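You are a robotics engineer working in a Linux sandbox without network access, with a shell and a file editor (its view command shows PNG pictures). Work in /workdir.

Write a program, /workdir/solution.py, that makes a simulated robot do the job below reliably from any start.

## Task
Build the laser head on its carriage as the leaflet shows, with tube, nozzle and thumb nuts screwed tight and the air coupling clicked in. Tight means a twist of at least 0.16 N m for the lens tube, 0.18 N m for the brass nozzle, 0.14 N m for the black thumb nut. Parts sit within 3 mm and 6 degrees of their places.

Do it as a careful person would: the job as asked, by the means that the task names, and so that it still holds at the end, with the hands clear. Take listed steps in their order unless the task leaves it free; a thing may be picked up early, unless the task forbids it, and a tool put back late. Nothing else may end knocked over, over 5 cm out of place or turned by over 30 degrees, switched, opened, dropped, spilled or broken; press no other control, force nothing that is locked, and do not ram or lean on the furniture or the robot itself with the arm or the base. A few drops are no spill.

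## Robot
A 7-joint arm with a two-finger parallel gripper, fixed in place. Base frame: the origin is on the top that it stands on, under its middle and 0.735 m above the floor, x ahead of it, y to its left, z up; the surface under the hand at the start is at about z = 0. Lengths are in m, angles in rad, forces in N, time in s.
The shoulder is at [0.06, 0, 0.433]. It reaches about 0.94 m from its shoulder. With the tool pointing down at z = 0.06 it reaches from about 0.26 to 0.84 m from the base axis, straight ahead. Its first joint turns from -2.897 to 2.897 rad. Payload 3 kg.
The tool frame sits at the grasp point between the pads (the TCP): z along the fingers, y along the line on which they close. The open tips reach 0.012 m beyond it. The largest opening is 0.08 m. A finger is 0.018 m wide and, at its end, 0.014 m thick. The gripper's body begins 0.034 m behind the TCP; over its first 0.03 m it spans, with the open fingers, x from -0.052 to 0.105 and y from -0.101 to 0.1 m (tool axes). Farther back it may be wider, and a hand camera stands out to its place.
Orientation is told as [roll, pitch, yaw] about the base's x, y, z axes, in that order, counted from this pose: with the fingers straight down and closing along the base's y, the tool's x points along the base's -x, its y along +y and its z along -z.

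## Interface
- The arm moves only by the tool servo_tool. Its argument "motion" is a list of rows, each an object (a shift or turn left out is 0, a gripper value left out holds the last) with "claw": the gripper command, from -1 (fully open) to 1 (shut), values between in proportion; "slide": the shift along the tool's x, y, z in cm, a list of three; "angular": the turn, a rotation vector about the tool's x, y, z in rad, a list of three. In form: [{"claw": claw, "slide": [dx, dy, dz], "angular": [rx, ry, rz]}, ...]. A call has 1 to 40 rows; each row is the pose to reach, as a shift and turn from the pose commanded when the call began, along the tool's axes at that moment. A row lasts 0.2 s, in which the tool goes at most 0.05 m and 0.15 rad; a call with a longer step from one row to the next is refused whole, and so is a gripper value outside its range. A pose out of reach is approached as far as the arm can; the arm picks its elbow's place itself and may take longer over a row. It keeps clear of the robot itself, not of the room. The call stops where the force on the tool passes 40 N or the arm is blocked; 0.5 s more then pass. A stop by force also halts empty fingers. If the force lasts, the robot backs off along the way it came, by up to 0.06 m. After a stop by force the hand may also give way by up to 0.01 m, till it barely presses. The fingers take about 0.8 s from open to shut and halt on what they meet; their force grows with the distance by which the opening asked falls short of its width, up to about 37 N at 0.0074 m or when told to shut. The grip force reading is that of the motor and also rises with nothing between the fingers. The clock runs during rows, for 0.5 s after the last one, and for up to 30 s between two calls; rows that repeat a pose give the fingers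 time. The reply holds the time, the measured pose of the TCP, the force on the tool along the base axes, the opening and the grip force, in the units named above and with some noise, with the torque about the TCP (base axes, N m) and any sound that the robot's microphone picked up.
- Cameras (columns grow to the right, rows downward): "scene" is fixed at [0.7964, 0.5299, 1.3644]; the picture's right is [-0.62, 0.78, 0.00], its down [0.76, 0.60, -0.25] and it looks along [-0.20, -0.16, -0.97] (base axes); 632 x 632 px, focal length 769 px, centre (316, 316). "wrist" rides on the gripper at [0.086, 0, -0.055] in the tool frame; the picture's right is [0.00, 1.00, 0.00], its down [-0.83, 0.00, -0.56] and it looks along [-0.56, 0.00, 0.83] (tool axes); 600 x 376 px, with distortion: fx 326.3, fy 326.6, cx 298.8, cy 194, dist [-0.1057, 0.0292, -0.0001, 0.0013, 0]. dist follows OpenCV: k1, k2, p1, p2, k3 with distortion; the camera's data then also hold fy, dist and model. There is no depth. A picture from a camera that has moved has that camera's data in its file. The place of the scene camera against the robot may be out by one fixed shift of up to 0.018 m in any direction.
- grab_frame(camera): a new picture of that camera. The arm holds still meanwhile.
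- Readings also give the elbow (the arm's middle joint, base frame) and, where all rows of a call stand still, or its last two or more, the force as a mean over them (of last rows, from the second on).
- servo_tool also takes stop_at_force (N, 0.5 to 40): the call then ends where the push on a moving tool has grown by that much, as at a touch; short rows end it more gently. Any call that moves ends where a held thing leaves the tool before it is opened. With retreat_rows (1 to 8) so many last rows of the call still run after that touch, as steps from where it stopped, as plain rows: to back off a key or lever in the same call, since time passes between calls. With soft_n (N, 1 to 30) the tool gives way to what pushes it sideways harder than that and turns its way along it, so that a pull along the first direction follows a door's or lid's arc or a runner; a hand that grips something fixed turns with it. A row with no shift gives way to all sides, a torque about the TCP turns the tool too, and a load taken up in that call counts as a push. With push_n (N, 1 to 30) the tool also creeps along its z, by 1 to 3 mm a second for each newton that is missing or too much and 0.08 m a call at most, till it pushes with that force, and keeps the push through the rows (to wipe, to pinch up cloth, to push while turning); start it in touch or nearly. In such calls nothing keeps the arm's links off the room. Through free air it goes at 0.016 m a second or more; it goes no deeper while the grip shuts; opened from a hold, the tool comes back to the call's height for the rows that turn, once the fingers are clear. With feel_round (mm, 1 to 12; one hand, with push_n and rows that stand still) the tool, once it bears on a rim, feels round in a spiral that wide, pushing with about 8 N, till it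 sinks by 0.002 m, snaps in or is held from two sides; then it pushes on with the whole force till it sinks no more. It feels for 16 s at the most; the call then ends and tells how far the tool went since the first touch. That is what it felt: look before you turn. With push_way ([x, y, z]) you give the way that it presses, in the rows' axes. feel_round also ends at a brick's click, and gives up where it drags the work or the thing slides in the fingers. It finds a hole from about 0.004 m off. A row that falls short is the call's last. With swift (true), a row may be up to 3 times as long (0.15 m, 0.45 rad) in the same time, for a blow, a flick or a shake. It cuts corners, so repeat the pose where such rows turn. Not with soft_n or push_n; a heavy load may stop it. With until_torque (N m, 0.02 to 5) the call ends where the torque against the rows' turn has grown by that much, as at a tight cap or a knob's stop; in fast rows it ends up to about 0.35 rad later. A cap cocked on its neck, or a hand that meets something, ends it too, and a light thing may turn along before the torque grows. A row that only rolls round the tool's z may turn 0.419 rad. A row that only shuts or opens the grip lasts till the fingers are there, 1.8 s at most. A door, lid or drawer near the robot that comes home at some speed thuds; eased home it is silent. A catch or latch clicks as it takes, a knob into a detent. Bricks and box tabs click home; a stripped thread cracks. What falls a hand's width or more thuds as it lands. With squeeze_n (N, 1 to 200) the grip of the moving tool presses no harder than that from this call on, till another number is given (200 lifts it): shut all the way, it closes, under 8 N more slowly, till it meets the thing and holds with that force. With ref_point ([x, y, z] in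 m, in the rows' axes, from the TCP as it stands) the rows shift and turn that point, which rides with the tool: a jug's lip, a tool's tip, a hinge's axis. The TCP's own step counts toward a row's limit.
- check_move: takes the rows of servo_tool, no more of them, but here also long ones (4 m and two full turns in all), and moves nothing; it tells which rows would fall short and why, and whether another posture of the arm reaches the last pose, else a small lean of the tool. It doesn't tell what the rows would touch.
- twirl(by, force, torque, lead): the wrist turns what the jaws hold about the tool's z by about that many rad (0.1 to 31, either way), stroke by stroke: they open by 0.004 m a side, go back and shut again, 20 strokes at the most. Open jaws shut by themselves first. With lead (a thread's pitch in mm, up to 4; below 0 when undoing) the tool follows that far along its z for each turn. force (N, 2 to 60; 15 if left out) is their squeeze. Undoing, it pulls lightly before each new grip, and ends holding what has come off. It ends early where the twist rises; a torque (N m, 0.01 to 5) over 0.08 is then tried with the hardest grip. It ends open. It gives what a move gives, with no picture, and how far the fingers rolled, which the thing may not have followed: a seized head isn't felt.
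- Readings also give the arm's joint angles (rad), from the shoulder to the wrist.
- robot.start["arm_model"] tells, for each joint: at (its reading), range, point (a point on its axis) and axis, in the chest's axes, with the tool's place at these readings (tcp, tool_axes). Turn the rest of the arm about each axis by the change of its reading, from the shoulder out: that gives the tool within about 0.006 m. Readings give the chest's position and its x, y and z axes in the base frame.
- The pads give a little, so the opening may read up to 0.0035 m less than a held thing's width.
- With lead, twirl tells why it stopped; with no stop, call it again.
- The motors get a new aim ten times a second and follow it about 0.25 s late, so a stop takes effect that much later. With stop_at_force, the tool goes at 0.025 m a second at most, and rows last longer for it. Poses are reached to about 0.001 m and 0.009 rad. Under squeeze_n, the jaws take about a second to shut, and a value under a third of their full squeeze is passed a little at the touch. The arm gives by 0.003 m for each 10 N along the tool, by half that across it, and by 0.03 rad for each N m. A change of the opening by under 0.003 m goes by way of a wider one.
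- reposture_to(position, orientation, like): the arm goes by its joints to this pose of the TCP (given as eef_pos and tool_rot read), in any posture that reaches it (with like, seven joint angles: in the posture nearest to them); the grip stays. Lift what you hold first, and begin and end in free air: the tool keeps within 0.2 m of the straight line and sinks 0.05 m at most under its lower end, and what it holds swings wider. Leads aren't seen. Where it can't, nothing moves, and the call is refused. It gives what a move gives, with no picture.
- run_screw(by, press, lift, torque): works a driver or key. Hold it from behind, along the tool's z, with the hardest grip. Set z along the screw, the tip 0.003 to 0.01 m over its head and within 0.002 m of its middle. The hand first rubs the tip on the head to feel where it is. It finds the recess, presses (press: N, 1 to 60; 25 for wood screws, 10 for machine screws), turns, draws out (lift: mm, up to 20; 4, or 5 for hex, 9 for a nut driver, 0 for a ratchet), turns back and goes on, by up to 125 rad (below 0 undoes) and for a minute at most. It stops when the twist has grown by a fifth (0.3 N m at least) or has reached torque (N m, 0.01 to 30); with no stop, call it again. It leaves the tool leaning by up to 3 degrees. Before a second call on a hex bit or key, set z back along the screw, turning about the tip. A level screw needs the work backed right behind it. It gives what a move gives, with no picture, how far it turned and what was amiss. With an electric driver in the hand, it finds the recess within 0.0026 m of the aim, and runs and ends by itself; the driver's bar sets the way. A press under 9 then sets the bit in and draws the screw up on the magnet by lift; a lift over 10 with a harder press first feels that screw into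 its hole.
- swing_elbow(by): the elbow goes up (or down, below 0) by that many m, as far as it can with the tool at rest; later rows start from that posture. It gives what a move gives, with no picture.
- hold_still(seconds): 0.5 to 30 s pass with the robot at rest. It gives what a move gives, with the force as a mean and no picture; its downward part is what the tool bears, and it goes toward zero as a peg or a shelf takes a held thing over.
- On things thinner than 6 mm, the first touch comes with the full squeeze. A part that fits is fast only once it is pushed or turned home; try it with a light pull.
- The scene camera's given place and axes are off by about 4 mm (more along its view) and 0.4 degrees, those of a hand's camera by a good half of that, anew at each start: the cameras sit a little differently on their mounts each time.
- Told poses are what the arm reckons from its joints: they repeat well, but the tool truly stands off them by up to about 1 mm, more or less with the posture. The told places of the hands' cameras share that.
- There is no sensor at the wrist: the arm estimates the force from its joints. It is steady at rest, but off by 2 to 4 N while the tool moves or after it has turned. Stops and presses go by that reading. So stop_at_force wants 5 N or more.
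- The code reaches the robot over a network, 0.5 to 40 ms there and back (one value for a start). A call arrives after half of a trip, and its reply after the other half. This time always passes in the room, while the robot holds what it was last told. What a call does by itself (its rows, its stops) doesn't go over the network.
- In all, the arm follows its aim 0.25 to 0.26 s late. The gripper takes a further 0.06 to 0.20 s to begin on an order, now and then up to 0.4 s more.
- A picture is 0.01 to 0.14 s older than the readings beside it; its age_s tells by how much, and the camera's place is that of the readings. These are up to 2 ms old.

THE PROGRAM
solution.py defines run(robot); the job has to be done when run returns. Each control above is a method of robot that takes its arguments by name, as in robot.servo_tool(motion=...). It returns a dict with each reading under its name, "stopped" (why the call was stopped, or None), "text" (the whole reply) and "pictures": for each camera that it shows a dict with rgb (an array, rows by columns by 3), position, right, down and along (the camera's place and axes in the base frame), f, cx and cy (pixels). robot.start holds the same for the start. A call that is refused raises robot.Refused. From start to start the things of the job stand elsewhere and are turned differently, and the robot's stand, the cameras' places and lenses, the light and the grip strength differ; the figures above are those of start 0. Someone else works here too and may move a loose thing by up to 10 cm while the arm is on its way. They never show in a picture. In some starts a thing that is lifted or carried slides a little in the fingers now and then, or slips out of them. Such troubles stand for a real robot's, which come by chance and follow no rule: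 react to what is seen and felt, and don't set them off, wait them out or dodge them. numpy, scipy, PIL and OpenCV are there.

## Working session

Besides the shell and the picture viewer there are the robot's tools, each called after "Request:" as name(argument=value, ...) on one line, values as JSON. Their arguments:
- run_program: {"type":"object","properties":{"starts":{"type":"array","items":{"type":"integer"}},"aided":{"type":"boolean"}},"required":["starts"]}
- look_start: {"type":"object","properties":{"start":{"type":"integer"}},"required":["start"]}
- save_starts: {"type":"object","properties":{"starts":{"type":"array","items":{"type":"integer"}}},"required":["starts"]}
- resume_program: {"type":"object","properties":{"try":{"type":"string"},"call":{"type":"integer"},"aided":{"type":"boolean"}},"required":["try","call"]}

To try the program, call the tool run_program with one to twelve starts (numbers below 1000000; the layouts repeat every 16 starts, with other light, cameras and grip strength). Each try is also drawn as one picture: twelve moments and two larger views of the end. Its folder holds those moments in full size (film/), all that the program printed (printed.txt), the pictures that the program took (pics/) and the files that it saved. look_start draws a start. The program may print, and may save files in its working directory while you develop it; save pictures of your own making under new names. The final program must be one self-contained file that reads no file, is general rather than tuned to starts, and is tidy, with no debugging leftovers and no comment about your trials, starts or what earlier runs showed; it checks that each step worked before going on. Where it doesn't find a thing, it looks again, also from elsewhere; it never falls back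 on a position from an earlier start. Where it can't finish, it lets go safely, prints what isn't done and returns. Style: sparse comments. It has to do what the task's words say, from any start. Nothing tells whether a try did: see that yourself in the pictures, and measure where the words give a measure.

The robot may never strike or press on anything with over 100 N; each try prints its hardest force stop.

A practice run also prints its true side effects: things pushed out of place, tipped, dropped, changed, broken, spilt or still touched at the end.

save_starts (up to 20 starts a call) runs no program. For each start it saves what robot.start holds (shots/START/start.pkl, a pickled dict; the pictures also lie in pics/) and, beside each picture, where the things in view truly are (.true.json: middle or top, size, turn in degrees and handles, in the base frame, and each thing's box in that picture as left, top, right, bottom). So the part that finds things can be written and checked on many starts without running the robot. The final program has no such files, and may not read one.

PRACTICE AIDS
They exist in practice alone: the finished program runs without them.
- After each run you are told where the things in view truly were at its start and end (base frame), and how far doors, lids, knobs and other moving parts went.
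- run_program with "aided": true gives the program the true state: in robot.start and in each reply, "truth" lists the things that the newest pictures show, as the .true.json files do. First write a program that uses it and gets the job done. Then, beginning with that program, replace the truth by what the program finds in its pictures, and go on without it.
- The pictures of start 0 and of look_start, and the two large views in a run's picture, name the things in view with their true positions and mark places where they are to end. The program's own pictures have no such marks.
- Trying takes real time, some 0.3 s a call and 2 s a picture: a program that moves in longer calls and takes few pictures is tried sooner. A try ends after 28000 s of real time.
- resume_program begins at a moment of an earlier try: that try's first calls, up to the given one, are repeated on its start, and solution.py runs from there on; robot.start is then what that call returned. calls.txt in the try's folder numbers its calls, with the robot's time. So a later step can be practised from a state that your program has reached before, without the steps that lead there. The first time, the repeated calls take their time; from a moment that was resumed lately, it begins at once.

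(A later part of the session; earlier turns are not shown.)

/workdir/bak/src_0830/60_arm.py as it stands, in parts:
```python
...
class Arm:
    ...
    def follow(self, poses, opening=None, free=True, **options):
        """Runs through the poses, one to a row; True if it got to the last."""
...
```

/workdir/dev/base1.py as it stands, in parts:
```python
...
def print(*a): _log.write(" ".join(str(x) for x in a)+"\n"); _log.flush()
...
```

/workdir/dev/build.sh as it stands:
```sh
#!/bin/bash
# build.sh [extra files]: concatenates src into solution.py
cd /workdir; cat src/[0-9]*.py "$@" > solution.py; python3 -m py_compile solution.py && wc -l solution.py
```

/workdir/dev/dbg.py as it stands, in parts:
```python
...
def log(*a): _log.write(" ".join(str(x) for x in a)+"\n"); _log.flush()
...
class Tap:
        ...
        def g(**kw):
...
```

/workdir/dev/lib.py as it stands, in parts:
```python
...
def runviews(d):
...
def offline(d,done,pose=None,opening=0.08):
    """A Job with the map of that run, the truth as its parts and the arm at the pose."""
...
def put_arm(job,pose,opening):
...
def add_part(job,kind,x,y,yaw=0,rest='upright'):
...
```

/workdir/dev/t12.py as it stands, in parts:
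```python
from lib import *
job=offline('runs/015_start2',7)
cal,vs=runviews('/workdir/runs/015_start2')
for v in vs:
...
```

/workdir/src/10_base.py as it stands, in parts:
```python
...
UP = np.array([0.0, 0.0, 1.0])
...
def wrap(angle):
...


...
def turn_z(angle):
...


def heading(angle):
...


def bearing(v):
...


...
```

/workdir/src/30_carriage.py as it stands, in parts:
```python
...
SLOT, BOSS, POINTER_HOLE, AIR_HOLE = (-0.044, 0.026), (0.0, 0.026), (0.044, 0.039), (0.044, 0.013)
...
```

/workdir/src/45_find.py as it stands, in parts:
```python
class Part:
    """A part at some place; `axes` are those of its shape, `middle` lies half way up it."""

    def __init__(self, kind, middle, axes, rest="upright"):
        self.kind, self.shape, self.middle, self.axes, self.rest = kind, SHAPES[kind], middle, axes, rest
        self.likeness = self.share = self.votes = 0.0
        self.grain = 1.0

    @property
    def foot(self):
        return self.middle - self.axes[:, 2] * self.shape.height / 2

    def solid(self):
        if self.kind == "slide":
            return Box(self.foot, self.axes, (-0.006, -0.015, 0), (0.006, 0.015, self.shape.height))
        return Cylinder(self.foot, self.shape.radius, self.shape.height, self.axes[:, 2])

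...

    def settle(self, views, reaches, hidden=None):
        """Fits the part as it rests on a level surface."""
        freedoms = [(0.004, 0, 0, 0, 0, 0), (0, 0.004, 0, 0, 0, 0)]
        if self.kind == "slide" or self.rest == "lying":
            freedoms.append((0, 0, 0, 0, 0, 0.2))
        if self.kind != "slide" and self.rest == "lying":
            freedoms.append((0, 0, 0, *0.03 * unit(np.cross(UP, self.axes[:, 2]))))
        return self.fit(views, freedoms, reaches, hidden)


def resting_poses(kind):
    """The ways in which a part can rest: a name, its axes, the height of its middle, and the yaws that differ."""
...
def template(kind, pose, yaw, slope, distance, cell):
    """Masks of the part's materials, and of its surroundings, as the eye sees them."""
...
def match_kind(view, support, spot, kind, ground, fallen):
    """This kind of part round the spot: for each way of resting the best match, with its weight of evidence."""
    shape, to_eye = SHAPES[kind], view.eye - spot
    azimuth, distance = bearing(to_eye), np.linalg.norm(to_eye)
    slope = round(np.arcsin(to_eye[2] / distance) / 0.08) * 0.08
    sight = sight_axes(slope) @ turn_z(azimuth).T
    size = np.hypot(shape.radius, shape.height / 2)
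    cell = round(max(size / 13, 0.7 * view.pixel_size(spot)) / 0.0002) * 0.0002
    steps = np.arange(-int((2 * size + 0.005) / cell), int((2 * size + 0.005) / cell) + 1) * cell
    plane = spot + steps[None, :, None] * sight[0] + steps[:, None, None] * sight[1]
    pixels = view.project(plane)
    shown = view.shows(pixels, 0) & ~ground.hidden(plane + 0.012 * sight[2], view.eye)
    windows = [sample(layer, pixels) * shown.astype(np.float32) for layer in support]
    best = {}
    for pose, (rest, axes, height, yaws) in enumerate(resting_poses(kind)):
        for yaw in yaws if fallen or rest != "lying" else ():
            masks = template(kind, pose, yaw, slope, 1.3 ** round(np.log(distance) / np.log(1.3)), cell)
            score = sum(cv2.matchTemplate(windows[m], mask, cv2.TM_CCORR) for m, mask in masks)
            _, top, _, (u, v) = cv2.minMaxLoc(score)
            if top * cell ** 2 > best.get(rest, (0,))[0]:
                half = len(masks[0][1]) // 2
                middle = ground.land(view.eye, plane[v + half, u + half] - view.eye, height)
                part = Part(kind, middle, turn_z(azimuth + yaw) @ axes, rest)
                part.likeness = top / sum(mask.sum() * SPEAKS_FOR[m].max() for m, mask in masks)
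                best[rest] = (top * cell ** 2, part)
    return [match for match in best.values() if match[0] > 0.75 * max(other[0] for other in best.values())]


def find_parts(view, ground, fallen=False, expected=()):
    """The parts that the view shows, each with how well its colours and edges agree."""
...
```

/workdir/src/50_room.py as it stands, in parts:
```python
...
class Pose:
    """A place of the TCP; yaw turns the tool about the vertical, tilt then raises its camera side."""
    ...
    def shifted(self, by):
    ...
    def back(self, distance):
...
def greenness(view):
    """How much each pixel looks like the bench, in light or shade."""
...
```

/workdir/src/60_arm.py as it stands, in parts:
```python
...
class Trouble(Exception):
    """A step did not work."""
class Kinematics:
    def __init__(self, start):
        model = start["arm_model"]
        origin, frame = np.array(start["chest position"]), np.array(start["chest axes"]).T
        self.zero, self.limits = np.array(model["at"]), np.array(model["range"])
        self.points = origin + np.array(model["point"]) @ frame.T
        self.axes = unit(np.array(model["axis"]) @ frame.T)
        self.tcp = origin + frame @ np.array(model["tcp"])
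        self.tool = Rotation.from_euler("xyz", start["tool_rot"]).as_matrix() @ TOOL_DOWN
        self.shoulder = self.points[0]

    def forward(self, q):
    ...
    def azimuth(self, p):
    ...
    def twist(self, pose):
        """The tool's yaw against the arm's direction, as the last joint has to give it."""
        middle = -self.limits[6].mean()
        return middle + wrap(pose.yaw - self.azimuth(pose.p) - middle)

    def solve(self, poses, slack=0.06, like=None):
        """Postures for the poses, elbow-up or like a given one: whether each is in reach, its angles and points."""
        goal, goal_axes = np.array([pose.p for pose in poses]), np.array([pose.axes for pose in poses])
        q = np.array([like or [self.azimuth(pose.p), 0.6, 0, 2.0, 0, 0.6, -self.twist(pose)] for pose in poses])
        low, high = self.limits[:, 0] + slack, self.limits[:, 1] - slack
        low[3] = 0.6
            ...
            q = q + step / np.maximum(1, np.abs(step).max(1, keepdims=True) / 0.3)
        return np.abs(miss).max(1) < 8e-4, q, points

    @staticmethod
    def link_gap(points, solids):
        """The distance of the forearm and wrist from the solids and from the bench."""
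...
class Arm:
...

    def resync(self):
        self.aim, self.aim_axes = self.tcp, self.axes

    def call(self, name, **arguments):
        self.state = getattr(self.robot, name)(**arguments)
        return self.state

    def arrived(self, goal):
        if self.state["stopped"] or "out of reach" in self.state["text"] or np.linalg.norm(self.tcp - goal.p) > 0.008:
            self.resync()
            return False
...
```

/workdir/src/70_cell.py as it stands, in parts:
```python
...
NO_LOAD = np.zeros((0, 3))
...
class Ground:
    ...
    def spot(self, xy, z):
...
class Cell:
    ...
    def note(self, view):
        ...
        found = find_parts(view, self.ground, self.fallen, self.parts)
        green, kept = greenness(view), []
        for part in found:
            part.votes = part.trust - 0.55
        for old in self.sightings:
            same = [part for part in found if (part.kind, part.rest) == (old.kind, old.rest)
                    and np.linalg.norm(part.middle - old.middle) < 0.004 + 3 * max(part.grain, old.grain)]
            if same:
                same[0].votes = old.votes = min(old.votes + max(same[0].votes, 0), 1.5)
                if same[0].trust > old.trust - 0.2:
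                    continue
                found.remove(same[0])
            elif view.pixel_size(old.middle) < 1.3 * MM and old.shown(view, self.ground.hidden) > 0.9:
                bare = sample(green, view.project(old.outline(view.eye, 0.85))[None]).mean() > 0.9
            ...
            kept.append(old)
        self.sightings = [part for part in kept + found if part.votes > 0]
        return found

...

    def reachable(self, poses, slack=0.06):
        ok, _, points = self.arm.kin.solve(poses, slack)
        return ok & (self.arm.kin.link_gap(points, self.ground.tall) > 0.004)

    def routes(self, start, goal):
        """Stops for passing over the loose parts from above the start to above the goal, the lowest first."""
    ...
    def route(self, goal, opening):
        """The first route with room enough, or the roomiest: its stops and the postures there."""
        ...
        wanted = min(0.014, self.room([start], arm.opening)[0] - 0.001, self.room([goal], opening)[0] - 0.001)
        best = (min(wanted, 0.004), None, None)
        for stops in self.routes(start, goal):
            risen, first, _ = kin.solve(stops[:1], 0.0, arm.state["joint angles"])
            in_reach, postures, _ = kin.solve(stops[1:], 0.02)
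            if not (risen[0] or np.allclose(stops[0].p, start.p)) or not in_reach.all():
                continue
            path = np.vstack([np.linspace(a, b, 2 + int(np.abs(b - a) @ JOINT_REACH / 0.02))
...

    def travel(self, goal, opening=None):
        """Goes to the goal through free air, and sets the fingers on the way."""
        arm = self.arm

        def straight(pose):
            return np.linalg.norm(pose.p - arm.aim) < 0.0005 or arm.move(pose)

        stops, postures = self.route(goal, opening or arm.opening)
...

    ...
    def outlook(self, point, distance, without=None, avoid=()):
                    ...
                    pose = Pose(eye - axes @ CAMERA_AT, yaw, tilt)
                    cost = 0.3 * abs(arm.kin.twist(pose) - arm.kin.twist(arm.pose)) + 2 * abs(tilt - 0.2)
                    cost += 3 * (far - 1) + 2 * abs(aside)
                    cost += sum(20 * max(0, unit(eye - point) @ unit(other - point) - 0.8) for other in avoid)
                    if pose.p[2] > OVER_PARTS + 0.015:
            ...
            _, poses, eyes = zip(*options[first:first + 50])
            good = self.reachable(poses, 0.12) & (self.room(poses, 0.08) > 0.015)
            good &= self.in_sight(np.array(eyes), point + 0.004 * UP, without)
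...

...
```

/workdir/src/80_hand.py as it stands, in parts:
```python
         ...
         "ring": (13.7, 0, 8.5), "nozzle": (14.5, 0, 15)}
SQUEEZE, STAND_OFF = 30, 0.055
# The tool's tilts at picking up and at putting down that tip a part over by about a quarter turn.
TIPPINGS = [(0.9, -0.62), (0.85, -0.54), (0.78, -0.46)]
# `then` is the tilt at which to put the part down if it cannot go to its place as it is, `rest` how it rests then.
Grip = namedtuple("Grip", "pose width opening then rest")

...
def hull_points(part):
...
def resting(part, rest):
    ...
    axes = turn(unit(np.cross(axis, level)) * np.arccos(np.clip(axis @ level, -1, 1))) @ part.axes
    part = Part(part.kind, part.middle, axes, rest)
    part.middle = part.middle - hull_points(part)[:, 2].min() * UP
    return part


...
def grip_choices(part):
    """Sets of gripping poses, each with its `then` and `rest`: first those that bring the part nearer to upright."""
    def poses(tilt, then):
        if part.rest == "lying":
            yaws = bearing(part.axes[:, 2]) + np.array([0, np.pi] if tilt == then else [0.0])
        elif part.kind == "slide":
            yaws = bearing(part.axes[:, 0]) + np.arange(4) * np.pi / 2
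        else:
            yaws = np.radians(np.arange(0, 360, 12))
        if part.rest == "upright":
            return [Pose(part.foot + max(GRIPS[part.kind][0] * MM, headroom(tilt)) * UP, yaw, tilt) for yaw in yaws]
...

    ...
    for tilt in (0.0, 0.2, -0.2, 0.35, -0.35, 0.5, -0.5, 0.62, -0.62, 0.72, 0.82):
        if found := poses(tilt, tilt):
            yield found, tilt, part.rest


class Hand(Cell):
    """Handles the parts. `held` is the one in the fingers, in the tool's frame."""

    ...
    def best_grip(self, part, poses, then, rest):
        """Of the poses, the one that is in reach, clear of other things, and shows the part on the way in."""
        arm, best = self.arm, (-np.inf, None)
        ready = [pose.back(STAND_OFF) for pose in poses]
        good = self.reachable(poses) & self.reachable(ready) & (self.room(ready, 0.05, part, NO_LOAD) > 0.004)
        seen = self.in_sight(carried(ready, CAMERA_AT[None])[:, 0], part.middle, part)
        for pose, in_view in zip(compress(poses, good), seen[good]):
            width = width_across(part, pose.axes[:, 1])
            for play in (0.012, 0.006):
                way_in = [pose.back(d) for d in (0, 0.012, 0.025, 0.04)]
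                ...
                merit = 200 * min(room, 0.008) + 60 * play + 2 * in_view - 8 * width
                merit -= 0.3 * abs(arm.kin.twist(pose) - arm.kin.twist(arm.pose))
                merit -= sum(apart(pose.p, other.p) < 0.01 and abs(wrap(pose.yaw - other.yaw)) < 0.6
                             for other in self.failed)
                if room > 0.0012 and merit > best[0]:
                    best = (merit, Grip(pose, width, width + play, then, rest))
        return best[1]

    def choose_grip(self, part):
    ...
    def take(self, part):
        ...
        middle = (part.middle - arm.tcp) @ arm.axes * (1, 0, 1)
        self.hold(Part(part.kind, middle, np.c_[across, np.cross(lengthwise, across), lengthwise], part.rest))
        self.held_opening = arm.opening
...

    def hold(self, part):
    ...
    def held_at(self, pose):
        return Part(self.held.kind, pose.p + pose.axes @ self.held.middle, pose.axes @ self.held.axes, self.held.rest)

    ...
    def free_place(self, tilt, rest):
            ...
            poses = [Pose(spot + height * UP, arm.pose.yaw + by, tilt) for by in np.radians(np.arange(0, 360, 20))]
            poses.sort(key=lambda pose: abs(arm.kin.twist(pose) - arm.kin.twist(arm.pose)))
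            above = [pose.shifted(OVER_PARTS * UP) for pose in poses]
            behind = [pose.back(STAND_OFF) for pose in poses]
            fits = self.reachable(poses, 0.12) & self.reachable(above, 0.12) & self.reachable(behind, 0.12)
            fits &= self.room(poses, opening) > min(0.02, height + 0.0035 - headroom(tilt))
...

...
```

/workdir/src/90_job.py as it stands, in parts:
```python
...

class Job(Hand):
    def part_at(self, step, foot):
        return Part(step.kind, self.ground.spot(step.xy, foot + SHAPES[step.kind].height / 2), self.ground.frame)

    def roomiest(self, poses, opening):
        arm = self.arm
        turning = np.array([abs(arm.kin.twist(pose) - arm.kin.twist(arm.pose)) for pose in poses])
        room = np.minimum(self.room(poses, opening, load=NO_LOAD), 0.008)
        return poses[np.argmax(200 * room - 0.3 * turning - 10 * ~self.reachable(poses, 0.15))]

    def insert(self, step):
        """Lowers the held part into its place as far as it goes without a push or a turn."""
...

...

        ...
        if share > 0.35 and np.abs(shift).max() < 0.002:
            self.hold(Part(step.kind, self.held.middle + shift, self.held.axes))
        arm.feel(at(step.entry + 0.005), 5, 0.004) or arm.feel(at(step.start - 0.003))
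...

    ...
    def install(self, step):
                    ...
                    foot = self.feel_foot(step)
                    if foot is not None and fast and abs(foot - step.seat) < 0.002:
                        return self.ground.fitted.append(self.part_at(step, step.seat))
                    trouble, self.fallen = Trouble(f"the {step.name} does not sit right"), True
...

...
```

```bash
cd /workdir && cp -r src bak/src_0930 && python3 - <<'E'
import re
def sub(f,a,b,cnt=1):
    s=open(f).read(); assert s.count(a)>=1,(f,a); open(f,'w').write(s.replace(a,b) if cnt==0 else s.replace(a,b,cnt))
f='src/60_arm.py'
sub(f,'''        self.shoulder = self.points[0]
''','''        self.shoulder, self.middle = self.points[0], -self.limits[6].mean()
''')
sub(f,'''        middle = -self.limits[6].mean()
        return middle + wrap(pose.yaw - self.azimuth(pose.p) - middle)
''','''        return self.middle + wrap(pose.yaw - self.azimuth(pose.p) - self.middle)

    def strain(self, pose):
        """Grows from 0 as the last joint nears its stops."""
        return 8 * max(0.0, abs(self.twist(pose) - self.middle) - 2.5)
''')
sub(f,'''        q = np.array([like or [self.azimuth(pose.p), 0.6, 0, 2.0, 0, 0.6, -self.twist(pose)] for pose in poses])
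''','''        q = [[self.azimuth(pose.p), 0.6, 0, 2.0, 0, 0.6, -self.twist(pose)] for pose in poses] if like is None else like
''')
sub(f,'''        return np.abs(miss).max(1) < 8e-4, q, points
''','''        return (np.abs(miss).max(1) < 8e-4) & (np.abs(q[:, 2]) < 0.7), q, points
''')
sub(f,'''    def resync(self):''','''    def effort(self, pose):
        return 0.3 * abs(self.kin.twist(pose) - self.kin.twist(self.pose)) + self.kin.strain(pose)

    def resync(self):''')
sub(f,'''        self.state = getattr(self.robot, name)(**arguments)
        return self.state
''','''        try:
            self.state = getattr(self.robot, name)(**arguments)
        except self.robot.Refused as refusal:
            raise Trouble(f"{name} was refused ({refusal})") from refusal
        return self.state
''')
f='src/70_cell.py'
sub(f,'''    def reachable(self, poses, slack=0.06):
        ok, _, points = self.arm.kin.solve(poses, slack)
        return ok & (self.arm.kin.link_gap(points, self.ground.tall) > 0.004)
''','''    def reachable(self, *stages, slack=0.06):
        """For each pose of the first stage whether the arm can take it and go on to those of the others."""
        kin, good, postures = self.arm.kin, True, None
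        for poses in stages:
            in_reach, postures, points = kin.solve(poses, slack, postures)
            good = good & in_reach & (kin.link_gap(points, self.ground.tall) > 0.004)
        return good
''')
sub(f,'''        best = (min(wanted, 0.004), None, None)
        for stops in self.routes(start, goal):
            risen, first, _ = kin.solve(stops[:1], 0.0, arm.state["joint angles"])
            in_reach, postures, _ = kin.solve(stops[1:], 0.02)
            if not (risen[0] or np.allclose(stops[0].p, start.p)) or not in_reach.all():
''','''        best, last = (min(wanted, 0.004), None, None), kin.solve([goal], 0.02)[1]
        for stops in self.routes(start, goal):
            risen, first, _ = kin.solve(stops[:1], 0.0, [arm.state["joint angles"]])
            in_reach, postures, _ = kin.solve(stops[1:], 0.02)
            in_reach[-1:], postures[-1:], _ = kin.solve(stops[-1:], 0.02, last)
            if not (risen[0] or np.allclose(stops[0].p, start.p)) or not in_reach.all():
''')
sub(f,'''cost = 0.3 * abs(arm.kin.twist(pose) - arm.kin.twist(arm.pose)) + 2 * abs(tilt - 0.2)
                    cost += 3 * (far - 1) + 2 * abs(aside)
''','''cost = arm.effort(pose) + 2 * abs(tilt - 0.2) + 3 * (far - 1) + 2 * abs(aside)
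''')
sub(f,"self.reachable(poses, 0.12)","self.reachable(poses, slack=0.12)")
sub(f,'''        green, kept = greenness(view), []
''','''        green, fresh, kept = greenness(view), list(found), []
''')
sub(f,'''            same = [part for part in found if (part.kind, part.rest) == (old.kind, old.rest)
                    and np.linalg.norm(part.middle - old.middle) < 0.004 + 3 * max(part.grain, old.grain)]
            if same:
                same[0].votes = old.votes = min(old.votes + max(same[0].votes, 0), 1.5)
                if same[0].trust > old.trust - 0.2:
                    continue
                found.remove(same[0])
''','''            same = [part for part in fresh if (part.kind, part.rest) == (old.kind, old.rest)
                    and np.linalg.norm(part.middle - old.middle) < 0.004 + 3 * max(part.grain, old.grain)]
            if same:
                same[0].follow(old)
                if same[0].trust > old.trust - 0.2:
                    continue
                fresh.remove(same[0])
''')
sub(f,"for part in kept + found if","for part in kept + fresh if")
f='src/40_parts.py'
sub(f,'''        self.likeness = self.share = self.votes = 0.0
''','''        self.likeness = self.share = self.votes = self.ends = 0.0
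''')
sub(f,'''    """A part at some place; `axes` are those of its shape, `middle` lies half way up it."""
''','''    """A part at some place; `axes` are those of its shape, `middle` lies half way up it.

    Of a sighting, `likeness` and `share` tell how well colours and edges agree, `ends` how clearly its two ends
    were told apart, `grain` the size of a pixel, and `votes` how well all views back it.
    """
''')
sub(f,'''    def settle(self''','''    def follow(self, earlier):
        """Takes over what an earlier sighting of the same thing knew."""
        self.votes = earlier.votes = min(earlier.votes + max(self.votes, 0), 1.5)
        if self.axes[:, 2] @ earlier.axes[:, 2] < 0 and self.ends < earlier.ends + 0.02:
            self.axes = turn_z(np.pi) @ self.axes
        self.ends = max(self.ends, earlier.ends)

    def settle(self''')
f='src/45_find.py'
sub(f,'''    best = {}
    for pose, (rest, axes, height, yaws) in enumerate(resting_poses(kind)):
        for yaw in yaws if fallen or rest != "lying" else ():
            masks = template(kind, pose, yaw, slope, 1.3 ** round(np.log(distance) / np.log(1.3)), cell)
            score = sum(cv2.matchTemplate(windows[m], mask, cv2.TM_CCORR) for m, mask in masks)
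            _, top, _, (u, v) = cv2.minMaxLoc(score)
            if top * cell ** 2 > best.get(rest, (0,))[0]:
''','''    best, tried = {}, []
    for pose, (rest, axes, height, yaws) in enumerate(resting_poses(kind)):
        for yaw in yaws if fallen or rest != "lying" else ():
            masks = template(kind, pose, yaw, slope, 1.3 ** round(np.log(distance) / np.log(1.3)), cell)
            score = sum(cv2.matchTemplate(windows[m], mask, cv2.TM_CCORR) for m, mask in masks)
            _, top, _, (u, v) = cv2.minMaxLoc(score)
            tried.append((top * cell ** 2, turn_z(azimuth + yaw) @ axes[:, 2]))
            if top * cell ** 2 > best.get(rest, (0,))[0]:
''')
sub(f,'''    return [match for match in best.values()''','''    for weight, part in best.values():
        part.ends = 1 - max((other for other, axis in tried if axis @ part.axes[:, 2] < -0.5), default=0) / weight
    return [match for match in best.values()''')
f='src/80_hand.py'
sub(f,'''# `then` is the tilt at which to put the part down if it cannot go to its place as it is, `rest` how it rests then.
''','''# `then` is the tilt at which to put the part down if it cannot go to its place as it is, `rest` how it rests then.
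''')
sub(f,'''    part = Part(part.kind, part.middle, axes, rest)
    part.middle = part.middle - hull_points(part)[:, 2].min() * UP
    return part
''','''    part = part.moved(part.middle, axes, rest)
    return part.moved(part.middle - hull_points(part)[:, 2].min() * UP, axes)
''')
sub('src/40_parts.py','''    def solid(self):''','''    def moved(self, middle, axes, rest=None):
        part = Part(self.kind, middle, axes, rest or self.rest)
        part.ends = self.ends
        return part

    def solid(self):''')
sub(f,"self.hold(Part(part.kind, middle, np.c_[across, np.cross(lengthwise, across), lengthwise], part.rest))","self.hold(part.moved(middle, np.c_[across, np.cross(lengthwise, across), lengthwise]))")
sub(f,"return Part(self.held.kind, pose.p + pose.axes @ self.held.middle, pose.axes @ self.held.axes, self.held.rest)","return self.held.moved(pose.p + pose.axes @ self.held.middle, pose.axes @ self.held.axes)")
sub(f,'''    def poses(tilt, then):
        if part.rest == "lying":
            yaws = bearing(part.axes[:, 2]) + np.array([0, np.pi] if tilt == then else [0.0])
        elif part.kind == "slide":
            yaws = bearing(part.axes[:, 0]) + np.arange(4) * np.pi / 2
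        else:
            yaws = np.radians(np.arange(0, 360, 12))
''','''    def poses(tilt, then, step=12):
        if part.rest == "lying":
            yaws = bearing(part.axes[:, 2]) + np.array([0, np.pi] if tilt == then else [0.0])
        elif part.kind == "slide":
            yaws = bearing(part.axes[:, 0]) + np.arange(4) * np.pi / 2
        else:
            yaws = np.radians(np.arange(0, 360, step))
''')
sub(f,'''        if found := poses(tilt, tilt):
            yield found, tilt, part.rest
''','''        if found := poses(tilt, tilt):
            yield found, None, part.rest
    if part.rest == "upright":
        close = [pose for tilt in np.arange(-0.6, 0.83, 0.03) if abs(tilt) > 0.1 for pose in poses(tilt, tilt, 3)]
        yield [pose.shifted(0.007 * np.sin(pose.tilt) * heading(pose.yaw)) for pose in close], None, part.rest
''')
sub(f,'''        arm, best = self.arm, (-np.inf, None)
        ready = [pose.back(STAND_OFF) for pose in poses]
        good = self.reachable(poses) & self.reachable(ready) & (self.room(ready, 0.05, part, NO_LOAD) > 0.004)
''','''        arm, best = self.arm, (-np.inf, None)
        poses = list(compress(poses, self.room(poses, 0, part, NO_LOAD) > LEAST_ROOM))
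        ready = [pose.back(STAND_OFF) for pose in poses]
        if not poses:
            return None
        good = self.reachable(ready, poses) & (self.room(ready, 0.05, part, NO_LOAD) > LEAST_ROOM)
''')
sub(f,'''                merit -= 0.3 * abs(arm.kin.twist(pose) - arm.kin.twist(arm.pose))
''','''                merit -= arm.effort(pose) + self.later_strain(part, pose)
''')
sub(f,'''                if room > 0.0012 and merit > best[0]:
                    best = (merit, Grip(pose, width, width + play, then, rest))
        return best[1]
''','''                if room > LEAST_ROOM and merit > best[0]:
                    best = (merit, Grip(pose, width, width + play, pose.tilt if then is None else then, rest))
        return best[1]

    def later_strain(self, part, pose):
        """What this grip asks of the wrist at the part's place, where the slide goes in only one way round."""
        if part.kind != "slide" or part.rest != "upright":
            return 0.0
        yaw = pose.yaw + self.ground.yaw - bearing(part.axes[:, 0])
        return 2 * self.arm.kin.strain(Pose(self.ground.spot(SLOT, 0), yaw))
''')
sub(f,"SQUEEZE, STAND_OFF = 30, 0.055","SQUEEZE, STAND_OFF, LEAST_ROOM = 30, 0.055, 0.0012")
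sub(f,'''            poses.sort(key=lambda pose: abs(arm.kin.twist(pose) - arm.kin.twist(arm.pose)))
''','''            poses.sort(key=arm.effort)
''')
sub(f,"fits = self.reachable(poses, 0.12) & self.reachable(above, 0.12) & self.reachable(behind, 0.12)","fits = self.reachable(poses, above, behind, slack=0.12)")
f='src/90_job.py'
sub(f,'''        arm = self.arm
        turning = np.array([abs(arm.kin.twist(pose) - arm.kin.twist(arm.pose)) for pose in poses])
        room = np.minimum(self.room(poses, opening, load=NO_LOAD), 0.008)
        return poses[np.argmax(200 * room - 0.3 * turning - 10 * ~self.reachable(poses, 0.15))]
''','''        room = np.minimum(self.room(poses, opening, load=NO_LOAD), 0.008)
        effort = np.array([self.arm.effort(pose) for pose in poses])
        return poses[np.argmax(200 * room - effort - 10 * ~self.reachable(poses, slack=0.15))]
''')
sub(f,"self.hold(Part(step.kind, self.held.middle + shift, self.held.axes))","self.hold(self.held.moved(self.held.middle + shift, self.held.axes))")
sub(f,'''class Job(Hand):
''','''class Job(Hand):
    def __init__(self, robot):
        super().__init__(robot)
        self.felt_errors = [0.0006]

''')
sub(f,'''                    if foot is not None and fast and abs(foot - step.seat) < 0.002:
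                        return''','''                    if foot is not None and fast and abs(foot - step.seat - np.median(self.felt_errors)) < 0.0019:
                        self.felt_errors.append(foot - step.seat)
                        return''')
E
cd dev && cat > t13.py <<'E'
from lib import *
job=offline('runs/015_start2',7)
cal,vs=runviews('/workdir/runs/015_start2')
job.fallen=True
for v in vs:
    n=int(v.f[-8:-4])
    if n in (249,253,257,270,274,278):
        print(n,[(p.kind,p.rest,round(np.degrees(bearing(p.axes[:,2]))),round(p.ends,3)) for p in find_parts(v,job.ground,True) if p.trust>0.7])
job=offline('runs/015_start12',2)
put_arm(job,Pose([0.4,0,0.2],0),0.08)
p=add_part(job,'wheel',0.164,0.054)
t=time.time(); g=job.choose_grip(p); print(time.time()-t,g.pose.p,np.degrees(job.arm.kin.twist(g.pose)),g.pose.tilt,g.opening,job.room([g.pose],g.opening,p))
t=time.time(); s,q=job.route(g.pose.back(STAND_OFF),g.opening); print(time.time()-t,[x.p for x in s],q)
E
python3 t13.py
```

```text
Traceback (most recent call last):
  File "<stdin>", line 83, in <module>
  File "<stdin>", line 3, in sub
AssertionError: ('src/40_parts.py', '        self.likeness = self.share = self.votes = 0.0\n')
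Traceback (most recent call last):
  File "/workdir/dev/t13.py", line 8, in <module>
    print(n,[(p.kind,p.rest,round(np.degrees(bearing(p.axes[:,2]))),round(p.ends,3)) for p in find_parts(v,job.ground,True) if p.trust>0.7])
                                                                          ^^^^^^
AttributeError: 'Part' object has no attribute 'ends'
```

```bash
cd /workdir && grep -n "class Part" src/*.py && cat > dev/ed.py <<'E'
def sub(f,a,b):
    f='/workdir/src/'+f if '/' not in f else '/workdir/'+f
    s=open(f).read(); assert s.count(a)==1,(f,s.count(a),a); open(f,'w').write(s.replace(a,b))
E
cd dev && python3 - <<'E'
from ed import sub
f='45_find.py'
sub(f,'''        self.likeness = self.share = self.votes = 0.0
''','''        self.likeness = self.share = self.votes = self.ends = 0.0
''')
sub(f,'''    """A part at some place; `axes` are those of its shape, `middle` lies half way up it."""
''','''    """A part at some place; `axes` are those of its shape, `middle` lies half way up it.

    Of a sighting, `likeness` and `share` tell how well colours and edges agree, `ends` how clearly its two ends
    were told apart, `grain` the size of a pixel, and `votes` how well all views back it.
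    """
''')
sub(f,'''    def settle(self''','''    def follow(self, earlier):
        """Takes over what an earlier sighting of the same thing knew."""
        self.votes = earlier.votes = min(earlier.votes + max(self.votes, 0), 1.5)
        if self.axes[:, 2] @ earlier.axes[:, 2] < 0 and self.ends < earlier.ends + 0.02:
            self.axes = turn_z(np.pi) @ self.axes
        self.ends = max(self.ends, earlier.ends)

    def settle(self''')
sub(f,'''    best = {}
    for pose, (rest, axes, height, yaws) in enumerate(resting_poses(kind)):
        for yaw in yaws if fallen or rest != "lying" else ():
            masks = template(kind, pose, yaw, slope, 1.3 ** round(np.log(distance) / np.log(1.3)), cell)
            score = sum(cv2.matchTemplate(windows[m], mask, cv2.TM_CCORR) for m, mask in masks)
            _, top, _, (u, v) = cv2.minMaxLoc(score)
            if top * cell ** 2 > best.get(rest, (0,))[0]:
''','''    best, tried = {}, []
    for pose, (rest, axes, height, yaws) in enumerate(resting_poses(kind)):
        for yaw in yaws if fallen or rest != "lying" else ():
            masks = template(kind, pose, yaw, slope, 1.3 ** round(np.log(distance) / np.log(1.3)), cell)
            score = sum(cv2.matchTemplate(windows[m], mask, cv2.TM_CCORR) for m, mask in masks)
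            _, top, _, (u, v) = cv2.minMaxLoc(score)
            tried.append((top * cell ** 2, turn_z(azimuth + yaw) @ axes[:, 2]))
            if top * cell ** 2 > best.get(rest, (0,))[0]:
''')
sub(f,'''    return [match for match in best.values()''','''    for weight, part in best.values():
        part.ends = 1 - max((other for other, axis in tried if axis @ part.axes[:, 2] < -0.5), default=0) / weight
    return [match for match in best.values()''')
sub(f,'''    def solid(self):''','''    def moved(self, middle, axes, rest=None):
        part = Part(self.kind, middle, axes, rest or self.rest)
        part.ends = self.ends
        return part

    def solid(self):''')
f='80_hand.py'
sub(f,'''    part = Part(part.kind, part.middle, axes, rest)
    part.middle = part.middle - hull_points(part)[:, 2].min() * UP
    return part
''','''    part = part.moved(part.middle, axes, rest)
    return part.moved(part.middle - hull_points(part)[:, 2].min() * UP, axes)
''')
sub(f,"self.hold(Part(part.kind, middle, np.c_[across, np.cross(lengthwise, across), lengthwise], part.rest))","self.hold(part.moved(middle, np.c_[across, np.cross(lengthwise, across), lengthwise]))")
sub(f,"return Part(self.held.kind, pose.p + pose.axes @ self.held.middle, pose.axes @ self.held.axes, self.held.rest)","return self.held.moved(pose.p + pose.axes @ self.held.middle, pose.axes @ self.held.axes)")
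sub(f,'''    def poses(tilt, then):
        if part.rest == "lying":
            yaws = bearing(part.axes[:, 2]) + np.array([0, np.pi] if tilt == then else [0.0])
        elif part.kind == "slide":
            yaws = bearing(part.axes[:, 0]) + np.arange(4) * np.pi / 2
        else:
            yaws = np.radians(np.arange(0, 360, 12))
''','''    def poses(tilt, then, step=12):
        if part.rest == "lying":
            yaws = bearing(part.axes[:, 2]) + np.array([0, np.pi] if tilt == then else [0.0])
        elif part.kind == "slide":
            yaws = bearing(part.axes[:, 0]) + np.arange(4) * np.pi / 2
        else:
            yaws = np.radians(np.arange(0, 360, step))
''')
sub(f,'''        if found := poses(tilt, tilt):
            yield found, tilt, part.rest
''','''        if found := poses(tilt, tilt):
            yield found, None, part.rest
    if part.rest == "upright":
        close = [pose for tilt in np.arange(-0.6, 0.83, 0.03) if abs(tilt) > 0.1 for pose in poses(tilt, tilt, 3)]
        yield [pose.shifted(0.007 * np.sin(pose.tilt) * heading(pose.yaw)) for pose in close], None, part.rest
''')
sub(f,'''        arm, best = self.arm, (-np.inf, None)
        ready = [pose.back(STAND_OFF) for pose in poses]
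        good = self.reachable(poses) & self.reachable(ready) & (self.room(ready, 0.05, part, NO_LOAD) > 0.004)
''','''        arm, best = self.arm, (-np.inf, None)
        poses = list(compress(poses, self.room(poses, 0, part, NO_LOAD) > LEAST_ROOM))
        if not poses:
            return None
        ready = [pose.back(STAND_OFF) for pose in poses]
        good = self.reachable(ready, poses) & (self.room(ready, 0.05, part, NO_LOAD) > LEAST_ROOM)
''')
sub(f,'''                merit -= 0.3 * abs(arm.kin.twist(pose) - arm.kin.twist(arm.pose))
''','''                merit -= arm.effort(pose) + self.later_strain(part, pose)
''')
sub(f,'''                if room > 0.0012 and merit > best[0]:
                    best = (merit, Grip(pose, width, width + play, then, rest))
        return best[1]
''','''                if room > LEAST_ROOM and merit > best[0]:
                    best = (merit, Grip(pose, width, width + play, pose.tilt if then is None else then, rest))
        return best[1]

    def later_strain(self, part, pose):
        """What this grip asks of the wrist at the part's place, where the slide goes in only one way round."""
        if part.kind != "slide" or part.rest != "upright":
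            return 0.0
        yaw = pose.yaw + self.ground.yaw - bearing(part.axes[:, 0])
        return 2 * self.arm.kin.strain(Pose(self.ground.spot(SLOT, 0), yaw))
''')
sub(f,"SQUEEZE, STAND_OFF = 30, 0.055","SQUEEZE, STAND_OFF, LEAST_ROOM = 30, 0.055, 0.0012")
sub(f,'''            poses.sort(key=lambda pose: abs(arm.kin.twist(pose) - arm.kin.twist(arm.pose)))
''','''            poses.sort(key=arm.effort)
''')
sub(f,"fits = self.reachable(poses, 0.12) & self.reachable(above, 0.12) & self.reachable(behind, 0.12)","fits = self.reachable(poses, above, behind, slack=0.12)")
f='90_job.py'
sub(f,'''        arm = self.arm
        turning = np.array([abs(arm.kin.twist(pose) - arm.kin.twist(arm.pose)) for pose in poses])
        room = np.minimum(self.room(poses, opening, load=NO_LOAD), 0.008)
        return poses[np.argmax(200 * room - 0.3 * turning - 10 * ~self.reachable(poses, 0.15))]
''','''        room = np.minimum(self.room(poses, opening, load=NO_LOAD), 0.008)
        effort = np.array([self.arm.effort(pose) for pose in poses])
        return poses[np.argmax(200 * room - effort - 10 * ~self.reachable(poses, slack=0.15))]
''')
sub(f,"self.hold(Part(step.kind, self.held.middle + shift, self.held.axes))","self.hold(self.held.moved(self.held.middle + shift, self.held.axes))")
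sub(f,'''class Job(Hand):
''','''class Job(Hand):
    def __init__(self, robot):
        super().__init__(robot)
        self.felt_errors = [0.0006]

''')
sub(f,'''                    if foot is not None and fast and abs(foot - step.seat) < 0.002:
                        return''','''                    if foot is not None and fast and abs(foot - step.seat - np.median(self.felt_errors)) < 0.0019:
                        self.felt_errors.append(foot - step.seat)
                        return''')
E
python3 t13.py
```

```text
src/45_find.py:3:class Part:
249 [('pointer', 'lying', 152, 0.0)]
253 [('pointer', 'lying', -28, 0.014)]
257 [('pointer', 'lying', -28, 0.038)]
270 [('pointer', 'lying', 12, 0.009)]
274 [('pointer', 'lying', -168, 0.031)]
278 [('pointer', 'lying', -168, 0.021)]
1.6933653354644775 [0.1675 0.0533 0.0164] -38.45980760019283 0.540000000000001 0.041999999999999996 [0.0019]
0.3013625144958496 [array([0.4, 0. , 0.2]), array([0.4639, 0.2947, 0.2   ]), array([0.4639, 0.2947, 0.2   ]), array([0.1952, 0.0474, 0.0999])] [[ 0.6309  0.2806  0.      2.3981  0.0001  0.4631  0.0004]
 [ 0.5444  0.4777  0.0084  2.0116  0.2533  1.1552  0.3078]
 [ 0.5976  0.2947 -0.2023  3.0169  0.8938  0.4594 -0.3242]]
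```

```bash
cd /workdir && sed -i 's/self.ends < earlier.ends + 0.02/self.ends < earlier.ends + 0.01/' src/45_find.py && dev/build.sh dev/dbg.py dev/main.py && python3 -c "import ast;ast.parse(open('solution.py').read())"; df -h /workdir | tail -1
```

```text
1845 solution.py
/dev/vda        252G  2.2G   79G   3% /
```

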